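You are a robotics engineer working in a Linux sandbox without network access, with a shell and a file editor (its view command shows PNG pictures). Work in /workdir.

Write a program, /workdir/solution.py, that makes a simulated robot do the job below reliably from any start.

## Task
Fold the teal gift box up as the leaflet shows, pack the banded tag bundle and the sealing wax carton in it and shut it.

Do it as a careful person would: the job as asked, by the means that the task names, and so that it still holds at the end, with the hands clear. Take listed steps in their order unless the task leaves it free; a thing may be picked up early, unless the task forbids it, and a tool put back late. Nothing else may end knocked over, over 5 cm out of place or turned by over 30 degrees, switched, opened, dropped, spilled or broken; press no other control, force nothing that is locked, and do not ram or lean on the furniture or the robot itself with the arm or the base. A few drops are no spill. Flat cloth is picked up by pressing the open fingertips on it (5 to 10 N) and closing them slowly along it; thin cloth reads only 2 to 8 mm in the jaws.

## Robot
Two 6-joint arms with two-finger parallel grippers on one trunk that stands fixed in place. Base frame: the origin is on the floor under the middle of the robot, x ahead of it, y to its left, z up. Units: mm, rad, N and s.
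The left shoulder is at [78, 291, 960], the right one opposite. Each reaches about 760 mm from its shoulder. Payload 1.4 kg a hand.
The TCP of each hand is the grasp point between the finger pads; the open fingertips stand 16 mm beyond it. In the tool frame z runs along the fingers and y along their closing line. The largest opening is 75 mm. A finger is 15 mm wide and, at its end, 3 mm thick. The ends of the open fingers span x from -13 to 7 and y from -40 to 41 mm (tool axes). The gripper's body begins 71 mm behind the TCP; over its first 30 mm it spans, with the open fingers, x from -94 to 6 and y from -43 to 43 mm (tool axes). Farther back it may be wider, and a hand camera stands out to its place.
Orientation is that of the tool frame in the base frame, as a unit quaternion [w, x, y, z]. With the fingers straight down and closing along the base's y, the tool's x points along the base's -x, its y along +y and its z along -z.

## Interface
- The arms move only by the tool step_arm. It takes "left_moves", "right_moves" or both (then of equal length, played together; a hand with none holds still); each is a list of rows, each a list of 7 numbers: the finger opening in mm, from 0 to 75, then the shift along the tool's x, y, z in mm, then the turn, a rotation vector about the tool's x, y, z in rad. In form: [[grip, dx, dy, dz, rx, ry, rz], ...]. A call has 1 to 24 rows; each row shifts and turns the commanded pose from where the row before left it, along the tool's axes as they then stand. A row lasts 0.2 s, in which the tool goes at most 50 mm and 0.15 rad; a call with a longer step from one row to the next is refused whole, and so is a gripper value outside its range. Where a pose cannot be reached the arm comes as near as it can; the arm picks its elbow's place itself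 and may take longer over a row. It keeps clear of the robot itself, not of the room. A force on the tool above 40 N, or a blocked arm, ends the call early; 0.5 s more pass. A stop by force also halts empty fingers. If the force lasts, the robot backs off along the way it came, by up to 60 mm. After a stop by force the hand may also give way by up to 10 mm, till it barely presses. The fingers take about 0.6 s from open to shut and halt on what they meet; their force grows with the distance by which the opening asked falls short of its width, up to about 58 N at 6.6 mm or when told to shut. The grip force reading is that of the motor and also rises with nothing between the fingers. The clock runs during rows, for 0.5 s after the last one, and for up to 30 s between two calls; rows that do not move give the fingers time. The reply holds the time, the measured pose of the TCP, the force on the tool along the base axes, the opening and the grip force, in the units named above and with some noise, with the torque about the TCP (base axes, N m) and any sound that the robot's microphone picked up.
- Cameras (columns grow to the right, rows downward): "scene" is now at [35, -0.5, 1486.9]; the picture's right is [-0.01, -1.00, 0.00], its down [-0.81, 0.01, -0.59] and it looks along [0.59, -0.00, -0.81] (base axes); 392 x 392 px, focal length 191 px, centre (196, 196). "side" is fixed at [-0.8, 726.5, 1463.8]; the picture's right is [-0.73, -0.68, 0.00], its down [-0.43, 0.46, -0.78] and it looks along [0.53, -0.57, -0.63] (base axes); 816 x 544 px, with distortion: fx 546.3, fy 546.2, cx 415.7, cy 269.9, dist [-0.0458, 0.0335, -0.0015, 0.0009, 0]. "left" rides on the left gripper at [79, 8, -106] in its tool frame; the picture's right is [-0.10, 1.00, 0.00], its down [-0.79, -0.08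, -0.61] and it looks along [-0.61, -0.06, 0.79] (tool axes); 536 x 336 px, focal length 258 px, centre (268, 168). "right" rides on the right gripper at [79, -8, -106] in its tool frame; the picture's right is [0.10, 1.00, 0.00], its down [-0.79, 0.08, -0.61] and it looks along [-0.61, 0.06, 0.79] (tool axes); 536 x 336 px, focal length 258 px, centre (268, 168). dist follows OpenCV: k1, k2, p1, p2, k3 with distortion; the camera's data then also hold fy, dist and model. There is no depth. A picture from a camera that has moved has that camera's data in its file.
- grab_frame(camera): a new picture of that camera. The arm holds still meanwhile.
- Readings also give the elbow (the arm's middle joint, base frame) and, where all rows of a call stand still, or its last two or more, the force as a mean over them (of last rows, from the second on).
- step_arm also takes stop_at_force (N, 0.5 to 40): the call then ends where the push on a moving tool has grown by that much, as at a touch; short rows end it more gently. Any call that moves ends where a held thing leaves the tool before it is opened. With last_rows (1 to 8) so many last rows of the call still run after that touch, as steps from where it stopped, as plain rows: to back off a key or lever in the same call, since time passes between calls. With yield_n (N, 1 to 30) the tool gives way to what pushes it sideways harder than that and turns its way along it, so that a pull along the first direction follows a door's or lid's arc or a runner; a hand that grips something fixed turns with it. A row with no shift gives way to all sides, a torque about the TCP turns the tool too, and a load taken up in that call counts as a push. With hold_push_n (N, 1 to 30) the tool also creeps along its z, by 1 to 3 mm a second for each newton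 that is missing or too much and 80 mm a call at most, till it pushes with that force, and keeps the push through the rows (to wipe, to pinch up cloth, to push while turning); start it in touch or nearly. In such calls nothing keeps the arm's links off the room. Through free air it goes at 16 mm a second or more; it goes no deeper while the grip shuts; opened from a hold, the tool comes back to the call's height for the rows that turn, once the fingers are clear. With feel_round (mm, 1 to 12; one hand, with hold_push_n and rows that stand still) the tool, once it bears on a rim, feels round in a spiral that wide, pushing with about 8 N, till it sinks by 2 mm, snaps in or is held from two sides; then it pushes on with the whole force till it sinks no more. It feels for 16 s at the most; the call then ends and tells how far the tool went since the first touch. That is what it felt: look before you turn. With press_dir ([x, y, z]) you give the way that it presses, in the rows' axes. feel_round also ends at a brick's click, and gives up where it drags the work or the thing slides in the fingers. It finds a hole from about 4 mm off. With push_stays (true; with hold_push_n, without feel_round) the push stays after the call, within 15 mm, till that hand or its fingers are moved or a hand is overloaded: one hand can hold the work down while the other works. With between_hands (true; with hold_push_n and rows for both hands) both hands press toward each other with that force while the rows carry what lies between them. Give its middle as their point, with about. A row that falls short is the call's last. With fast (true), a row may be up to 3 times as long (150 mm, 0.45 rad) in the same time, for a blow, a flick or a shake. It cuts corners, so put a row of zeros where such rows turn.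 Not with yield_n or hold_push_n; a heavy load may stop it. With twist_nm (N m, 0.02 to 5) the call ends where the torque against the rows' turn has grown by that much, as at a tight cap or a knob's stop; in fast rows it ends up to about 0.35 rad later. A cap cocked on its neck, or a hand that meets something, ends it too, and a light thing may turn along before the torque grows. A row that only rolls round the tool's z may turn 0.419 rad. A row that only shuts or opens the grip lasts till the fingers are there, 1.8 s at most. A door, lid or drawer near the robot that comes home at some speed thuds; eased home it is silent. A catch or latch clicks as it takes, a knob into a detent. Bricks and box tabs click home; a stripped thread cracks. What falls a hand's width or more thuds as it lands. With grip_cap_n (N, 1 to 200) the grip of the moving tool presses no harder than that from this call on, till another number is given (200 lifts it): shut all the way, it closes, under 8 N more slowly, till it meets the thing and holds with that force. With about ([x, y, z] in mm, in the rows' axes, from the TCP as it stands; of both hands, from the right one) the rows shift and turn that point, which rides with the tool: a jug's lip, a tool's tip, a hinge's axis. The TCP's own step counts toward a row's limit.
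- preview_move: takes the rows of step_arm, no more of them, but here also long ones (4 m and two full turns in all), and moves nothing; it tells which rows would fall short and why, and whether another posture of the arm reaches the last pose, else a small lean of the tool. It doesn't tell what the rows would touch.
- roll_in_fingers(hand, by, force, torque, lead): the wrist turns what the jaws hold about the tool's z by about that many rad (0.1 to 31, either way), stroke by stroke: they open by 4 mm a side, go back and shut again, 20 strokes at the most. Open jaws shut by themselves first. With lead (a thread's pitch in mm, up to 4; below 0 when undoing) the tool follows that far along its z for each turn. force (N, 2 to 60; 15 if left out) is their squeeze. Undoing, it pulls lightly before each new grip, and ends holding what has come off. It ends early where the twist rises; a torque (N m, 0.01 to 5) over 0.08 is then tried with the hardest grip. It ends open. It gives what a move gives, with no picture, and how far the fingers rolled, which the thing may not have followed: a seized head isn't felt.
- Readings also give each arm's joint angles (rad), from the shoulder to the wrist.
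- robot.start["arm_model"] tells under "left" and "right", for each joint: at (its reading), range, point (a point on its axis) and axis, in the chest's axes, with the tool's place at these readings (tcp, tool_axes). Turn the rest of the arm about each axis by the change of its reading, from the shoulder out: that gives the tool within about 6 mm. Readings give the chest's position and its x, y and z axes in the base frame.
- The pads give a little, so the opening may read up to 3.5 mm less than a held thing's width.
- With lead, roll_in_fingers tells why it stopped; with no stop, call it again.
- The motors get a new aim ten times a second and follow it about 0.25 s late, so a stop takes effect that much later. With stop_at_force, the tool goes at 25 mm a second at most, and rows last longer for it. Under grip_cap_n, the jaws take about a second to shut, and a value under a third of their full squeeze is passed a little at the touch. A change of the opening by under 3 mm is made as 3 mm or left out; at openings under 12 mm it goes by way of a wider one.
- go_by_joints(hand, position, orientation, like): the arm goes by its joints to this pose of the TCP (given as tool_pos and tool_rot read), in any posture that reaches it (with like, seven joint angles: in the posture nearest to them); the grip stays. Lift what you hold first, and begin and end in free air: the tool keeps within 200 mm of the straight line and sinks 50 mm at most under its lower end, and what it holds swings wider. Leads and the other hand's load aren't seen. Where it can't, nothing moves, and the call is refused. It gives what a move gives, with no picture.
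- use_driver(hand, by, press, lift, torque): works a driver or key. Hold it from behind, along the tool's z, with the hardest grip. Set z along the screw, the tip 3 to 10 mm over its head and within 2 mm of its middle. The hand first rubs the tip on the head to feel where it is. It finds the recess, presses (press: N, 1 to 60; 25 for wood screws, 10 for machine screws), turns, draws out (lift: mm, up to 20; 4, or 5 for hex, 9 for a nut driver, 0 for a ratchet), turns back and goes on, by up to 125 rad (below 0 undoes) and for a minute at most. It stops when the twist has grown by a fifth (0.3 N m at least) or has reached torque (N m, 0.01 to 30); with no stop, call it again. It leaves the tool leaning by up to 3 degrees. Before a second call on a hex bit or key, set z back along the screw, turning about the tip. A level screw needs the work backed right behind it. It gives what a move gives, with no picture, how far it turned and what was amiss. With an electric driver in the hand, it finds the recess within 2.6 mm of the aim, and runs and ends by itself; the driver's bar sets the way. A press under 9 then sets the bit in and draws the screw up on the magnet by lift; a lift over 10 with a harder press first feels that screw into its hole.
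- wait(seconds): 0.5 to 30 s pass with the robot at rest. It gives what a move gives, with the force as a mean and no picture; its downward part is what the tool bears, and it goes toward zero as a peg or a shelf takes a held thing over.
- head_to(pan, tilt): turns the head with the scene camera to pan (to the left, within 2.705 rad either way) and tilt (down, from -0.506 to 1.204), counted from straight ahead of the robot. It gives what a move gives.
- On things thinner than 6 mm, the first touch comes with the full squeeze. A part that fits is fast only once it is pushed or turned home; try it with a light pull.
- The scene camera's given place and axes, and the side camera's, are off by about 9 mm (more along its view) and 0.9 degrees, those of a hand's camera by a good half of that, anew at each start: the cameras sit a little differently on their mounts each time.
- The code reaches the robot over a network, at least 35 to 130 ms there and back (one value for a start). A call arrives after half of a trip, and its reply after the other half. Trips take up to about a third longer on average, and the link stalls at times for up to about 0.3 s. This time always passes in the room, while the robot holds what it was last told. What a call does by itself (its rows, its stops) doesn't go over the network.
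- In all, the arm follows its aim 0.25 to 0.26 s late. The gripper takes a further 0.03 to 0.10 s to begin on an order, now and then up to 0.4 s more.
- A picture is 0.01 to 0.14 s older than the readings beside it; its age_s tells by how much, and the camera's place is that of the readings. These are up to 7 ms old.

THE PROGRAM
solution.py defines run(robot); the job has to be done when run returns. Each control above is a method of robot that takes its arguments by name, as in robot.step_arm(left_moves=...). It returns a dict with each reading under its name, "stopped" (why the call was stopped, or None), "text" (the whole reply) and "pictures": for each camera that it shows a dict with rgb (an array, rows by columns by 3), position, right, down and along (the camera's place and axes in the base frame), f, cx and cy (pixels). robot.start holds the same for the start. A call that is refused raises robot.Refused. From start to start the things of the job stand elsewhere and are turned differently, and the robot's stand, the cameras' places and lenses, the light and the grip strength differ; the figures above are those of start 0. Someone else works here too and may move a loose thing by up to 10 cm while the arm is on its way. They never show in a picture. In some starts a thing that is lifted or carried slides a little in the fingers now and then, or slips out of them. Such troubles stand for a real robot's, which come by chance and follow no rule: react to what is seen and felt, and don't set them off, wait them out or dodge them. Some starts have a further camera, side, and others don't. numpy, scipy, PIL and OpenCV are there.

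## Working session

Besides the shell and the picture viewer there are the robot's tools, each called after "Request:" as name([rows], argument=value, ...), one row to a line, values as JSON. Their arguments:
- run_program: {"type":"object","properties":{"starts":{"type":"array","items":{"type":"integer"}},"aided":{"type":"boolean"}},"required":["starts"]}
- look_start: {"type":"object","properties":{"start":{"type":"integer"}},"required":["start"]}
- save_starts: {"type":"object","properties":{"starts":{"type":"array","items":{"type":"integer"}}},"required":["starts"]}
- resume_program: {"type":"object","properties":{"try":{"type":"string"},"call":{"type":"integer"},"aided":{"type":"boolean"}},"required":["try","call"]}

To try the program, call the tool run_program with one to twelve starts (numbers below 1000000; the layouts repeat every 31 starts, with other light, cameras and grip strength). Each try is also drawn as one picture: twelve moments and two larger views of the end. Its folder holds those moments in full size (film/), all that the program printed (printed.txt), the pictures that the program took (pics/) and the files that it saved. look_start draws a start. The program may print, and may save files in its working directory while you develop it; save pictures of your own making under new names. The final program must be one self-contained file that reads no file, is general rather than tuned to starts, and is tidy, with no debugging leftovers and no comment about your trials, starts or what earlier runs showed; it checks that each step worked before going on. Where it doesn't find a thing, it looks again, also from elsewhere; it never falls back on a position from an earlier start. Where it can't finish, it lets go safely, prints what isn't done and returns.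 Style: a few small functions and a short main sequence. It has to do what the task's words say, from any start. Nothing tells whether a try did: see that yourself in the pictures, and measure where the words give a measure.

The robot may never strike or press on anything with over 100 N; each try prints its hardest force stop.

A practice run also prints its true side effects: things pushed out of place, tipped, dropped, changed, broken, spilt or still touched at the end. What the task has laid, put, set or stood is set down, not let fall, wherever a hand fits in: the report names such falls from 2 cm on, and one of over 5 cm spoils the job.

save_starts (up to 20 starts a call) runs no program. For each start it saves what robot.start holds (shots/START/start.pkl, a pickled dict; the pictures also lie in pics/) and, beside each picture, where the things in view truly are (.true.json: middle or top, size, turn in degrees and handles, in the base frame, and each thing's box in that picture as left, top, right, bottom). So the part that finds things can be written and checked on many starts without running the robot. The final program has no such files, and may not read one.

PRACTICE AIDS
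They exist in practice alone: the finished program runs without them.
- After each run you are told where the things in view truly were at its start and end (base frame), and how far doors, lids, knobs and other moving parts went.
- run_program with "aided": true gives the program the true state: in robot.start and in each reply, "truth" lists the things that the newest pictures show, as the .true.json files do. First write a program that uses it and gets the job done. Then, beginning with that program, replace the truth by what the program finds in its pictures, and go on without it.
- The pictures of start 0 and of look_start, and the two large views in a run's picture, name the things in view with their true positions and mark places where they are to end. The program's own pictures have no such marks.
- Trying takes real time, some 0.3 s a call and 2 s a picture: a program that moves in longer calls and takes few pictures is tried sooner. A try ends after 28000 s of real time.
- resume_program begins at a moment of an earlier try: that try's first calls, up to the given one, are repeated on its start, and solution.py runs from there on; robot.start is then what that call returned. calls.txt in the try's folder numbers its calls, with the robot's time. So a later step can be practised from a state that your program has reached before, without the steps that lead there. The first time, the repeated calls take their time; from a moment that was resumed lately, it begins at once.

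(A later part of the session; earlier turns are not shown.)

```bash
cd /workdir; wc -l src/*.py
```

```text
  198 src/a_geo.py
   89 src/b_box.py
  302 src/c_see.py
  297 src/d_move.py
   99 src/e_find.py
  277 src/f_plan.py
  180 src/g_fold.py
  106 src/h_front.py
  194 src/i_pack.py
  150 src/j_shut.py
   94 src/k_main.py
 1986 total
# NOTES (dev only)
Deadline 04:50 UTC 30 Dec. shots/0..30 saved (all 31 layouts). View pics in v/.
```

```bash
cd /workdir; cat src/a_geo.py src/b_box.py src/c_see.py
```

```text
"""Fold the teal mailer box, pack the tag bundle and the wax carton in it, and shut it.

Lengths are in mm, angles in degrees unless they are joint angles or rotation vectors.
The box's frame lies on the table under the middle of its base: u (x) runs from the near
side to the far side, v (y) from the front wall to the lid, z up.
"""
from contextlib import suppress
from functools import lru_cache
from itertools import product

import cv2
import numpy as np
from numpy.linalg import inv, norm
from scipy.ndimage import binary_opening, distance_transform_edt, gaussian_filter, map_coordinates, maximum_filter

LEFT, RIGHT = 'left', 'right'
HANDS = (LEFT, RIGHT)
OTHER = {LEFT: RIGHT, RIGHT: LEFT}
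TABLE = 750.


class Trouble(Exception):
    """A step that could not be done."""


# ---------------------------------------------------------------- geometry

def vec(*a):
    return np.array(a, float)


def rot(v):
    return cv2.Rodrigues(np.array(v, float))[0]


def rotvec(R):
    return cv2.Rodrigues(np.ascontiguousarray(R))[0].ravel()


def sin(a):
    return np.sin(np.radians(a))


def cos(a):
    return np.cos(np.radians(a))


def spin(angles, axis):
    """Turns by any array of angles (rad) about one axis."""
    K, a = np.cross(np.eye(3), axis), np.asarray(angles)[..., None, None]
    return np.eye(3) + np.sin(a) * K + (1 - np.cos(a)) * (K @ K)


def pose(p=(0, 0, 0), R=np.eye(3)):
    T = np.zeros((*R.shape[:-2], 4, 4))
    T[..., :3, :3], T[..., :3, 3], T[..., 3, 3] = R, p, 1
    return T


def nudge(six):
    return pose(six[:3], rot(six[3:]))


def flat_pose(x, y, yaw, z=TABLE):
    return pose(np.stack(np.broadcast_arrays(x, y, z), -1), spin(np.radians(yaw), (0, 0, 1)))


def apply(T, points):
    points = np.asarray(points, float)
    if points.ndim == 1:
        return T[..., :3, :3] @ points + T[..., :3, 3]
    return points @ T[..., :3, :3].swapaxes(-1, -2) + T[..., None, :3, 3]


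def leaning(lean, toward):
    """The turn that swings downward fingers by `lean` toward the heading `toward`."""
    return rot(np.radians(lean) * vec(sin(toward), -cos(toward), 0))


def hand_axes(closing, lean=0, toward=0, pitch=0):
    """Fingers down with the tool's y along the heading `closing`, pitched about that line, then leant."""
    down = rot((0, 0, np.radians(closing - 90))) @ np.diag([-1., 1, -1])
    return leaning(lean, toward) @ down @ rot((0, np.radians(pitch), 0))


# ---------------------------------------------------------------- the arms

TIP = 16.
FINGERTIPS = (0, 0, TIP)
STICTION = vec(4, 10, 8, 6, 6, 5) / 1000        # rad by which each joint trails its aim
STIFFNESS = vec(80, 80, 80, 10, 10, 10)         # N m per rad
LOW = vec(-2.583, -1.536, .035, -1.536, .035, -2.059)
HIGH = vec(3.019, 2.059, 3.054, 1.536, 3.107, 2.059)
SIDE = {LEFT: 1, RIGHT: -1}
SHOULDER = {h: vec(60, 300 * SIDE[h], 960) for h in HANDS}
LINKS = np.array([(20, 0, 0), (0, 0, 264), (-60, 0, 245), (0, 0, 73.9), (0, 0, 0), (44, 0, 166.4)])


def chain(hand, q):
    """The place and axis of each joint, and the tool's pose. Like all that follows, it takes many postures at once."""
    axes = np.array([(0, 0, -SIDE[hand]), (0, 1, 0), (0, 1, 0), (0, 1, 0), (-SIDE[hand], 0, 0), (0, 0, -SIDE[hand])], float)
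    p, R, places, lines = SHOULDER[hand] + 0 * q[..., :3], np.eye(3), [], []
    for j, (axis, link) in enumerate(zip(axes, LINKS)):
        R = R @ spin(q[..., j] - np.pi / 2 * (j == 4), axis)
        places.append(p)
        lines.append(R @ axis)
        p = p + R @ link
    return np.stack(places, -2), np.stack(lines, -2), pose(p, R)


def forward(hand, q):
    return chain(hand, q)[2]


def backward(hand, T):
    """The joint angles for a pose of the tool."""
    wx, wy, wz = np.moveaxis(apply(T, -LINKS[5]) - SHOULDER[hand], -1, 0)
    heading = np.arctan2(wy, wx)
    M = np.moveaxis(spin(-heading, (0, 0, 1)) @ T[..., :3, :3], (-2, -1), (0, 1))
    pitch = np.arctan2(M[0, 2], M[2, 2]) % (2 * np.pi)
    x, z = np.hypot(wx, wy) - 20 - 73.9 * np.sin(pitch), wz - 73.9 * np.cos(pitch)
    upper, fore = 264, np.hypot(60, 245)
    bend = np.arccos(np.clip((x * x + z * z - upper ** 2 - fore ** 2) / (2 * upper * fore), -1, 1))
    shoulder = np.arctan2(x, z) - np.arctan2(fore * np.sin(bend), upper + fore * np.cos(bend))
    elbow = bend + np.arctan2(60, 245)
    return np.stack([-SIDE[hand] * heading, shoulder, elbow, pitch - shoulder - elbow,
                     np.pi / 2 + SIDE[hand] * np.arcsin(np.clip(M[1, 2], -1, 1)), -SIDE[hand] * np.arctan2(M[1, 0], M[1, 1])], -1)


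def joint_room(q):
    """How far (rad) the joints are from their stops and the arm from being stretched out."""
    return np.minimum(np.minimum(q - LOW, HIGH - q).min(-1), (q[..., 2] - .5) / 2)


def turned(T, vectors):
    return (T[..., :3, :3] @ np.asarray(vectors, float)[..., None])[..., 0]


def pushing(hand, q, point, force):
    """The joint angles to ask for so that a point of the tool, staying where it is at q, pushes with that force."""
    places, lines, T = chain(hand, q)
    levers = (turned(T, point) + T[..., :3, 3])[..., None, :] - places
    return q + (np.cross(lines, levers) * force[..., None, :]).sum(-1) / 1000 / STIFFNESS


def weight_torques(hand, q):
    """Roughly what the arm's weight asks of its joints (N m)."""
    places, lines, T = chain(hand, q)
    middles = np.stack([(places[..., 1, :] + places[..., 2, :]) / 2, (places[..., 2, :] + places[..., 3, :]) / 2,
                        places[..., 4, :], apply(T, (-44, 0, -71))], -2)
    borne = np.triu(np.tile(vec(1.2, 1, .5, .7) * .00981, (3, 1)))
    return -np.cross(lines[..., 1:4, :], borne @ middles - borne.sum(1)[:, None] * places[..., 1:4, :])[..., 2]


@lru_cache(None)
def hand_balls(opening, coarse=False):
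    """Balls (x, y, z, radius) in the tool's frame that fill the hand and its camera."""
    balls = [(x, y, -86, 17) for x in (-79, -56, -33, -10) for y in (-28, 0, 28)] + [(x, y, -79, 8) for x in (-86, -2) for y in (-35, 35)]
    balls += [(-44, 0, z, 33) for z in (-115, -140, -166)] + [(x, 0, -115, 9) for x in range(0, 80, 15)] + [(88, 0, -117, 22)]
    slices = ((14, -7, 3), (8, -12, 4), (0, -18, 5), (-10, -25, 7), (-22, -33, 10), (-35, -42, 16), (-48, -52, 20), (-62, -60, 20))
    for z, rear, thick in slices[::2] if coarse else slices:
        r = thick / 2 + .5
        for x, side in product(np.linspace(rear + r, 7.5 - r, 2 if coarse else max(2, int((7 - rear) / max(thick, 6)) + 1)), (-1, 1)):
            balls.append((x, side * (opening + thick) / 2, z, r))
    return np.array(balls, float)


def with_radii(points, radii):
    return np.concatenate([points, np.broadcast_to(radii, points.shape[:-1])[..., None]], -1)


def moved(T, balls):
    return with_radii(apply(T, balls[:, :3]), balls[:, 3])


def arm_balls(hand, q, opening, coarse=True):
    """Balls in the base frame that fill the whole arm: 7 for the upper arm, 9 for forearm and wrist, then the hand."""
    places, lines, T = chain(hand, q)
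    _, shoulder, elbow, wrist, yaw, _ = np.moveaxis(places, -2, 0)
    along, across = (wrist - elbow) / np.hypot(60, 245), lines[..., 2, :]
    bent = elbow + 36 * along + 50 * np.cross(along, across)
    links = [a + (b - a) * t for a, b in ((shoulder, elbow), (bent, wrist)) for t in np.linspace(0, 1, 7)]
    links = np.stack([*links, wrist, yaw + 40 * np.cross(yaw - wrist, across) / 73.9], -2)
    return np.concatenate([with_radii(links, [37] * 14 + [42, 36]), moved(T, hand_balls(round(opening), coarse))], -2)


def gap(a, b):
    """The least distance between two sets of balls."""
    squares = (a[..., :3] ** 2).sum(-1)[..., None] + (b[..., :3] ** 2).sum(-1)[..., None, :] - 2 * a[..., :3] @ b[..., :3].swapaxes(-1, -2)
    return (np.sqrt(abs(squares)) - a[..., :, None, 3] - b[..., None, :, 3]).min((-1, -2))


def body_room(hand, balls):
    """By how much an arm keeps more than the needed distance from the robot's platform and from itself."""
    x, y, z, r = np.moveaxis(balls[..., 14:, :], -1, 0)
    platform = norm(np.maximum([x - 156, abs(y) - 412, abs(z - 826) - 34], 0), axis=0) - r
    foot, hand_part = np.array([(*SHOULDER[hand][:2], z, 45) for z in (880, 920, 960)]), balls[..., 16:, :]
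    return np.minimum(platform.min(-1) - 22, np.minimum(gap(hand_part, balls[..., :7, :]), gap(hand_part, foot)) - 20)


# ---------------------------------------------------------------- the blank

HALF = 1.4          # half the card's thickness
SET = .55           # the share of a fold that a crease keeps


def mirrored(outline):
    return [(-u, v) for u, v in outline][::-1]


def make_panels():
    """For each panel: its parent, a point of its crease, the crease's direction and its outline, all lying flat."""
    def both(half):
        return half + mirrored(half)
    panels = {'base': (None, None, None, both([(94, -86.6), (94, 86.6)])),
              'front': ('base', (0, -86.6), (-1, 0), both([(95, -137.6), (95, -86.6)])),
              'top': ('front', (0, -137.6), (-1, 0), both([(91.5, -144.3), (91.5, -137.6)])),
              'inner': ('top', (0, -144.3), (-1, 0), both([(88, -192), (91, -144.3)])),
              'back': ('base', (0, 86.6), (1, 0), both([(94, 86.6), (94, 137.6)])),
              'lid': ('back', (0, 137.6), (1, 0), both([(89.6, 137.6), (89.6, 300.6)])),
              'flap': ('lid', (0, 300.6), (1, 0), both([(85, 300.6), (73, 343)]))}
    ear = [(98, 83.3), (143.3, 83.3), (143.3, 121), (133.5, 141.3), (98, 141.3)]
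    wing = [(89.6, 144), (101, 148), (113, 159), (124, 175), (132.5, 192), (132.5, 277), (89.6, 294)]
    for side, s, put in (('far', 1, list), ('near', -1, mirrored)):
        panels[side] = ('base', (94 * s, 0), (0, -s), put([(94, -83.3), (145.2, -83.3), (145.2, 83.3), (94, 83.3)]))
        panels[side + ' front ear'] = (side, (0, -83.3), (-1, 0), put([(u, -v) for u, v in ear][::-1]))
        panels[side + ' back ear'] = (side, (0, 83.3), (1, 0), put(ear))
        panels[side + ' wing'] = ('lid', (89.6 * s, 0), (0, -s), put(wing))
        panels[side + ' tab'] = ('inner', (0, -192), (-1, 0), put([(35, -195), (66, -195), (67.5, -192), (33.5, -192)]))
    return panels


PANELS = make_panels()
CREASES = [name for name in PANELS if name != 'base' and 'tab' not in name]


def panel_frames(angles):
    """For each panel the pose that takes its flat outline (at z = 0) to its place in the box's frame."""
    frames = {'base': pose((0, 0, HALF))}
    for name, (parent, point, axis, _) in PANELS.items():
        if parent:
            R, p = rot(np.radians(angles.get(name, 0)) * vec(*axis, 0)), vec(*point, 0)
            frames[name] = frames[parent] @ pose(p - R @ p, R)
    return frames


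def lineage(name):
    return [] if name == 'base' else [name] + lineage(PANELS[name][0])


def raised(points, z=0.):
    return np.c_[np.asarray(points, float)[:, :2], np.full(len(points), z)]


def edge_lines(outline):
    corners = np.array(outline, float)
    runs = np.roll(corners, -1, 0) - corners
    normals = np.c_[runs[:, 1], -runs[:, 0]] / norm(runs, axis=1)[:, None]
    return normals.T, (corners * normals).sum(1)


EDGES = {name: edge_lines(panel[3]) for name, panel in PANELS.items()}


def rim_samples(outline, step=5):
    """Points (u, v) along an outline, each with the outline's direction there and whether the card is cut there."""
    corners, samples = np.array(outline, float), []
    for a, b in zip(corners, np.roll(corners, -1, 0)):
        n, run = int(round(norm(b - a) / step)), (b - a) / norm(b - a)
        for point in a + (b - a) * (np.arange(n)[:, None] + .5) / n:
            beside = point + (run[1], -run[0])
            samples.append((*point, *run, not any((beside @ normals < levels).all() for normals, levels in EDGES.values())))
    return np.array(samples)


RIMS = {name: rim_samples(panel[3]) for name, panel in PANELS.items()}


def panel_gap(balls, frames, name):
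    """The distance between some balls and a panel, in the box's frame."""
    local, (normals, levels) = (balls[..., :3] - frames[name][:3, 3]) @ frames[name][:3, :3], EDGES[name]
    beside = np.maximum((local[..., :2] @ normals - levels).max(-1), 0)
    return (np.hypot(beside, np.maximum(abs(local[..., 2]) - HALF, 0)) - balls[..., 3]).min(-1)


def box_gap(balls, frames, skip=()):
    return np.min([panel_gap(balls, frames, name) for name in ('base', *CREASES) if name not in skip], 0)


# ---------------------------------------------------------------- seeing

def camera_pose(picture):
    return pose(picture['position'], rot(rotvec(np.array([picture['right'], picture['down'], picture['along']]).T)))


def project(picture, points):
    """Pixels of points that are given in the camera's frame."""
    return points[..., :2] / np.maximum(points[..., 2:], 5) * picture['f'] + [picture['cx'] - .5, picture['cy'] - .5]


def along_normals(image, pixels, normals, steps, outside):
    at = pixels[:, None] + steps[None, :, None] * normals[:, None]
    return map_coordinates(image, [at[..., 1], at[..., 0]], order=1, cval=outside)


def rim_in_picture(picture, points, directions):
    """Pixels of rim points, the rim's normals there, and how a shift of a point moves it along its normal."""
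    pixels = project(picture, points)
    run = project(picture, points + directions) - pixels
    normals = np.c_[-run[:, 1], run[:, 0]] / (norm(run, axis=1)[:, None] + 1e-9)
    depth = np.maximum(points[:, 2:], 5)
    return pixels, normals, np.c_[normals, -(normals * points[:, :2]).sum(1)[:, None] / depth] * picture['f'] / depth


def robust_step(J, offsets, prior, pull, scale):
    """One Gauss-Newton step that heeds outliers little; gives the step and its information matrix."""
    step = np.zeros(J.shape[1])
    for _ in range(4):
        weights = 1 / (1 + ((offsets - J @ step) / scale) ** 2) / (2 * scale) ** 2
        information = J.T @ (J * weights[:, None]) + prior
        step = np.linalg.solve(information, J.T @ (weights * offsets) - pull)
    return step, information


FINGER = np.array([(7.4, 56.8, -42.5), (7.4, 51.9, -30.5), (7.4, 46.7, -18.5), (7.4, 43.4, -6.5), (7.4, 41.6, 5.5), (7.4, 40, 13.5),
                   (7.4, 37.5, 13.5), (-3.5, 37.5, 13.5), (-11.2, 37.5, 5.5), (-20.4, 37.5, -6.5), (-28, 37.5, -18.5),
                   (-35.9, 37.5, -30.5), (-44.5, 37.5, -42.5)])


def find_mount(picture, hand):
    """Where a hand's camera truly sits on the tool, from the outline of the open fingers in its picture."""
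    s = SIDE[hand]
    T = inv(pose((79.3, 7.3 * s, -106.2), rot(rotvec(np.array([[-.098 * s, -.788, -.608], [.995, -.077 * s, -.06 * s], [0, -.611, .792]])))))
    points, directions = [], []
    for side in (-1, 1):
        for a, b in zip(FINGER[:-1] * (1, side, 1), FINGER[1:] * (1, side, 1)):
            n = max(2, int(norm(b - a) / 2.5))
            points += [a + (b - a) * (i + .5) / n for i in range(n)]
            directions += [(b - a) * side / norm(b - a)] * n
    green = cv2.GaussianBlur(picture['rgb'][..., 1].astype(np.float32), (0, 0), .7)
    prior, total = np.diag(vec(5, 5, 5, .008, .008, .008) ** -2), np.zeros(6)
    for reach in (24, 20, 14, 10, 7, 5, 3, 3):
        X = apply(T, points)
        pixels, normals, G = rim_in_picture(picture, X, directions @ T[:3, :3].T)
        steps = np.arange(-reach - 1, reach + 1.1, .25)
        shade = along_normals(green, pixels, normals, steps, np.nan)
        rise = np.nan_to_num(shade[:, 8:] - shade[:, :-8])
        contrast = rise / (np.nan_to_num(shade[:, :-8]) + 30)
        rise *= abs(np.arange(rise.shape[1]) - contrast.argmax(1)[:, None]) <= 8
        weights = np.maximum(rise - .5 * rise.max(1)[:, None], 0) + 1e-9
        offsets, ok = weights @ steps[4:-4] / weights.sum(1), contrast.max(1) > .2
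        step, _ = robust_step(np.c_[G, np.cross(X, G)][ok], offsets[ok], prior, prior @ total, max(reach / 4, .6))
        total += step
        T = nudge(step) @ T
    return inv(T)


def tealness(rgb):
    r, g, b = cv2.split(cv2.GaussianBlur(rgb.astype(np.float32), (0, 0), .6))
    return (np.minimum(g, 1.15 * b) - r) / (g + 25), (g + b) / 2 - r


def first_hit(frames, points):
    """For the ray through each point, at what share of the way to it each panel is met; inf where it is not."""
    met = np.full((len(frames), len(points)), np.inf)
    for i, (name, M) in enumerate(frames.items()):
        rays, eye, (normals, levels) = points @ M[:3, :3], -M[:3, 3] @ M[:3, :3], EDGES[name]
        for z in (-HALF, HALF):
            share = (z - eye[2]) / (rays[:, 2] + 1e-9)
            inside = ((eye[:2] + share[:, None] * rays[:, :2]) @ normals < levels + .3).all(1) & (share > 0)
            met[i] = np.where(inside, np.minimum(met[i], share), met[i])
    return met


def visible_rim(picture, T, angles, wanted=PANELS):
    """Where a camera sees teal end (T: box to camera): points, the rim's directions, and the panels' numbers."""
    frames, parts = {name: T @ F for name, F in panel_frames(angles).items()}, []
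    for i, (name, M) in enumerate(frames.items()):
        if name in wanted:
            rim, face = RIMS[name], np.sign(-M[:3, 3] @ M[:3, 2])
            X = apply(M, raised(rim, face * HALF))
            facing = -((rim[:, [3, 2]] * (1, -1)) @ M[:3, :2].T * X).sum(1) / norm(X, axis=1)
            parts.append(np.c_[X, face * rim[:, 2:4] @ M[:3, :2].T, np.full(len(X), i), facing, rim[:, 4], abs(M[:3, 3] @ M[:3, 2]) / norm(X, axis=1)])
    rim = np.vstack(parts)
    pixels, (height, width) = project(picture, rim[:, :3]), picture['teal'].shape
    rim = rim[(rim[:, 2] > 30) & (pixels > 4).all(1) & (pixels < (width - 5, height - 5)).all(1) & (rim[:, 9] * picture['f'] > .08 * rim[:, 2])]
    X, directions, panels = rim[:, :3], rim[:, 3:6], rim[:, 6].astype(int)
    pixels, normals, _ = rim_in_picture(picture, X, directions)
    thick = 2 * HALF * np.maximum(rim[:, 7], 0) * picture['f'] / X[:, 2]
    past = np.c_[normals * (thick[:, None] + 3) / picture['f'], np.zeros(len(X))] * X[:, 2:]
    before, beyond = np.split(first_hit(frames, np.vstack([X, X + past])), 2, axis=1)
    before[panels, np.arange(len(X))] = np.inf
    ok = (before.min(0) > 1 - 3 / X[:, 2]) & (np.isinf(beyond.min(0)) | (rim[:, 8] * thick > 1.5))
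    ok &= np.isfinite(along_normals(picture['teal'], pixels, normals, vec(-3, 0, 3), np.nan)).all(1)
    return X[ok], directions[ok], panels[ok]


def teal_ends(picture, pixels, normals, reach):
    """How far along each normal the teal ends; nan where it does not."""
    steps = np.arange(-reach - 3, reach + 3.1, .5)
    teal, blue = (along_normals(picture[key], pixels, normals, steps, np.nan) for key in ('teal', 'blue'))
    a, b, c = (blue[:, i:i - 12 or None] - blue[:, i + 4:i - 8] for i in (3, 4, 5))
    within, after = teal[:, 1:-11], np.minimum(np.minimum(teal[:, 8:-4], teal[:, 10:-2]), teal[:, 12:])
    hit = (b >= a) & (b > c) & (b > .35 * blue[:, 1:-11]) & (within > .14) & (after < .35 * within)
    offsets = np.where(hit, steps[6:-6] + .25 * (c - a) / np.where(hit, 2 * b - a - c, 1), np.inf)
    offsets = offsets[np.arange(len(offsets)), abs(offsets).argmin(1)]
    return np.where(np.isfinite(offsets), offsets, np.nan)


CARRIES = np.array([[crease in lineage(name) for crease in CREASES] for name in PANELS])


class Fit:
    """Fits the box to one picture. z holds a nudge of its pose in the camera's frame, then the changes of the angles."""

    def __init__(self, picture, T, angles, spread):
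        self.picture, self.T, self.angles, self.spread, self.prior = picture, T, angles, spread, inv(spread)

    def state(self, z):
        return nudge(z[:6]) @ self.T, dict(zip(CREASES, self.angles + z[6:]))

    def agreement(self, z, wanted=PANELS):
        """How many rim points are met, and how many should be in view."""
        X, directions, _ = visible_rim(self.picture, *self.state(z), wanted)
        pixels, normals, _ = rim_in_picture(self.picture, X, directions)
        return np.nansum(np.exp(-(teal_ends(self.picture, pixels, normals, 3) / 1.8) ** 2)) if len(X) else 0, len(X)

    def score(self, z, wanted=PANELS):
        met, seen = self.agreement(z, wanted)
        return met - .4 * seen - .5 * z @ self.prior @ z

    def refine(self, z, reaches):
        """Draws the rim to the nearest ends of teal within a shrinking reach; gives z and its information matrix."""
        information = self.prior
        for reach in reaches:
            T, angles = self.state(z)
            X, directions, panels = visible_rim(self.picture, T, angles)
            if len(X) < 10:
                break
            pixels, normals, G = rim_in_picture(self.picture, X, directions)
            J, frames = np.c_[G, np.cross(X - z[:3], G), CARRIES[panels]], panel_frames(angles)
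            for i, name in enumerate(CREASES):
                M, (_, point, axis, _) = T @ frames[name], PANELS[name]
                J[:, 6 + i] *= np.radians((X - apply(M, (*point, 0))) @ np.cross(np.eye(3), M[:3, :2] @ axis).T * G).sum(1)
            offsets = teal_ends(self.picture, pixels, normals, reach)
            ok = np.isfinite(offsets)
            step, information = robust_step(J[ok], offsets[ok], self.prior, self.prior @ z, max(reach / 4, .7))
            z = z + step
        return z, information

    def scan(self, z):
        """Tries each doubtful crease at all its likely angles."""
        for i, name in enumerate(CREASES):
            spread, unit = np.sqrt(self.spread[6 + i, 6 + i]), np.arange(len(z)) == 6 + i
            if spread > 2.5:
                carried = [other for other in PANELS if name in lineage(other)]
                trials = np.r_[z[6 + i], np.linspace(-2.8, 2.8, min(int(3 * spread), 45)) * spread]
                z = max((np.where(unit, max(turn, -self.angles[i]), z) for turn in trials), key=lambda t: self.score(t, carried))
        return z

    def surprises(self, z):
        """The folded sides, ears and wings that are plainly not where z has them, with the angles that suit the picture best."""
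        found = {}
        for i, name in enumerate(CREASES):
            carried, now = [other for other in PANELS if name in lineage(other)], self.angles[i] + z[6 + i]
            met, seen = self.agreement(z, carried) if now > 10 and name.startswith(('near', 'far')) else (0, 0)
            if met >= .5 * seen - 2:
                continue
            trials = {angle: z + (angle - now) * (np.arange(len(z)) == 6 + i) for angle in range(24, 97, 3)}
            scores = {angle: vec(1, -.5) @ self.agreement(trial, carried) - .01 * abs(angle - now) for angle, trial in trials.items()}
            angle = max(scores, key=scores.get)
            if scores[angle] > max(met - .5 * seen + 4, -2):
                found[name], z = angle, trials[angle]
        return found

    def solve(self):
        """The best z of up to a few beginnings, with its information matrix."""
        X = visible_rim(self.picture, *self.state(np.zeros(len(self.spread))))[0]
        X = X if len(X) else self.T[None, :3, 3]
        moves = np.array([np.c_[np.eye(3), np.cross(np.eye(3), p).T] * self.picture['f'] / max(p[2], 60) for p in X[::10]])[:, :2]
        reach = np.clip(2.5 * np.sqrt((moves @ self.spread[:6, :6] * moves).sum(2).max(1)).mean(), 8, 50)
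        reaches, root, chance, found = [int(r) for r in np.geomspace(reach, 4, 6)], np.linalg.cholesky(self.spread), np.random.default_rng(0), []
        for attempt in range(5):
            z = self.refine(root @ chance.normal(size=len(root)) * (attempt > 0), reaches)[0]
            found.append(self.refine(self.scan(z), (6, 4, 3, 3)))
            met, seen = self.agreement(found[-1][0])
            if met > .72 * seen:
                break
        return max(found, key=lambda fit: self.score(fit[0]))


class Belief:
    """A Kalman filter over the errors of both arms and of the scene camera, the box's place and its creases' angles."""
    ARM = {LEFT: 0, RIGHT: 27}
    SCENE, PLACE, ANGLE = 54, 60, 63
    LOCAL = [1.2] * 3 + [.005] * 3

    def __init__(self, mounts):
        arm = [.035] * 6 + [.003, .003, .008] + [2] * 3 + [.015] * 3 + [3] * 3 + [.008] * 3 + self.LOCAL
        spread = vec(*arm, *arm, 7, 7, 12, .015, .015, .015, 100, 100, 30, *[.3] * len(CREASES))
        self.x, self.P, self.mounts = np.zeros(len(spread)), np.diag(spread ** 2), mounts

    def errors(self, hand, x=None):
        """An arm's joint offsets, sag, tool error (with what is peculiar to this posture) and base error."""
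        e = (self.x if x is None else x)[self.ARM[hand]:]
        sag = np.eye(3, 6, 1) * e[6:9, None]
        return e[:6], sag, nudge(e[9:15] + e[21:27]), pose(SHOULDER[hand]) @ nudge(e[15:21]) @ pose(-SHOULDER[hand])

    def tool(self, hand, q, x=None):
        """Where the tool truly is at these joint readings."""
        offsets, sag, tool, base = self.errors(hand, x)
        return base @ forward(hand, q + offsets + weight_torques(hand, q) @ sag) @ tool

    def joints(self, hand, T):
        """The joint readings at which the tool truly has that pose."""
        offsets, sag, tool, base = self.errors(hand)
        q = backward(hand, inv(base) @ T @ inv(tool)) - offsets
        return q - weight_torques(hand, q) @ sag

    def camera(self, picture, x=None):
        x = self.x if x is None else x
        if picture['name'] == 'scene':
            return camera_pose(picture) @ nudge(x[self.SCENE:self.PLACE])
        return self.tool(picture['name'], picture['joints'], x) @ self.mounts[picture['name']]

    @property
    def place(self):
        return self.x[self.PLACE:self.ANGLE]

    def box(self, x=None):
        return flat_pose(*(self.x if x is None else x)[self.PLACE:self.ANGLE])

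    def angles(self):
        return dict(zip(CREASES, self.x[self.ANGLE:]))

    def doubt(self, name):
        return np.sqrt(self.P.diagonal()[self.ANGLE + CREASES.index(name)])

    def assume(self, first, values, spreads):
        for i, (value, spread) in enumerate(zip(values, spreads), first):
            self.P[i, :] = self.P[:, i] = 0
            self.x[i], self.P[i, i] = value, spread ** 2

    def expect(self, name, angle, spread):
        self.assume(self.ANGLE + CREASES.index(name), [angle], [spread])

    def new_posture(self, hand):
        self.assume(self.ARM[hand] + 21, np.zeros(6), self.LOCAL)

    def loosen(self, names, spread):
        for name in names:
            self.expect(name, self.angles()[name], np.hypot(self.doubt(name), spread))

    def unsettle(self, shift, turn):
        """The box may have moved by about so much, and its creases may have crept."""
        loose = np.arange(self.PLACE, len(self.x))
        self.P[loose, loose] += vec(shift, shift, turn, *[.02 * abs(a) + .1 for a in self.x[self.ANGLE:]]) ** 2

    def learn(self, measure, value, spread):
        """Takes in that measure(x) is about `value`."""
        now = measure(self.x)
        H = np.array([(measure(self.x + 1e-4 * unit) - now) / 1e-4 for unit in np.eye(len(self.x))])
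        gain = self.P @ H / (H @ self.P @ H + spread ** 2)
        self.x, self.P = self.x + gain * (value - now), self.P - np.outer(gain, H @ self.P)

    def see(self, picture, wary=True):
        """Takes in a picture if the box in it is about as believed, and tells whether it was."""
        T = inv(self.camera(picture)) @ self.box()

        def change(x):
            D = inv(self.camera(picture, x)) @ self.box(x) @ inv(T)
            return np.r_[D[:3, 3], rotvec(D[:3, :3] * 1.) if abs(D[:3, :3] - np.eye(3)).max() > 1e-3 else (D[2, 1], D[0, 2], D[1, 0]), (x - self.x)[self.ANGLE:]]

        A = np.array([change(self.x + 1e-4 * unit) / 1e-4 for unit in np.eye(len(self.x))]).T
        spread = A @ self.P @ A.T + np.diag(vec(.3, .3, .4, .0012, .0012, .002, *[.01] * len(CREASES)) ** 2)
        fit = Fit(picture, T, self.x[self.ANGLE:], spread)
        z, information = fit.solve()
        met, seen = fit.agreement(z)
        surprises = fit.surprises(z) if wary and met > .4 * seen else {}
        for name, angle in surprises.items():
            self.expect(name, angle, 6)
        if surprises:
            return self.see(picture, False)
        if met < max(12, .5 * seen):
            return False
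        gain = self.P @ A.T @ fit.prior
        x = self.x + gain @ z
        self.x, self.P = x + gain @ (A @ (x - self.x) - change(x)), self.P - gain @ (spread - inv(information)) @ gain.T
        return True
```

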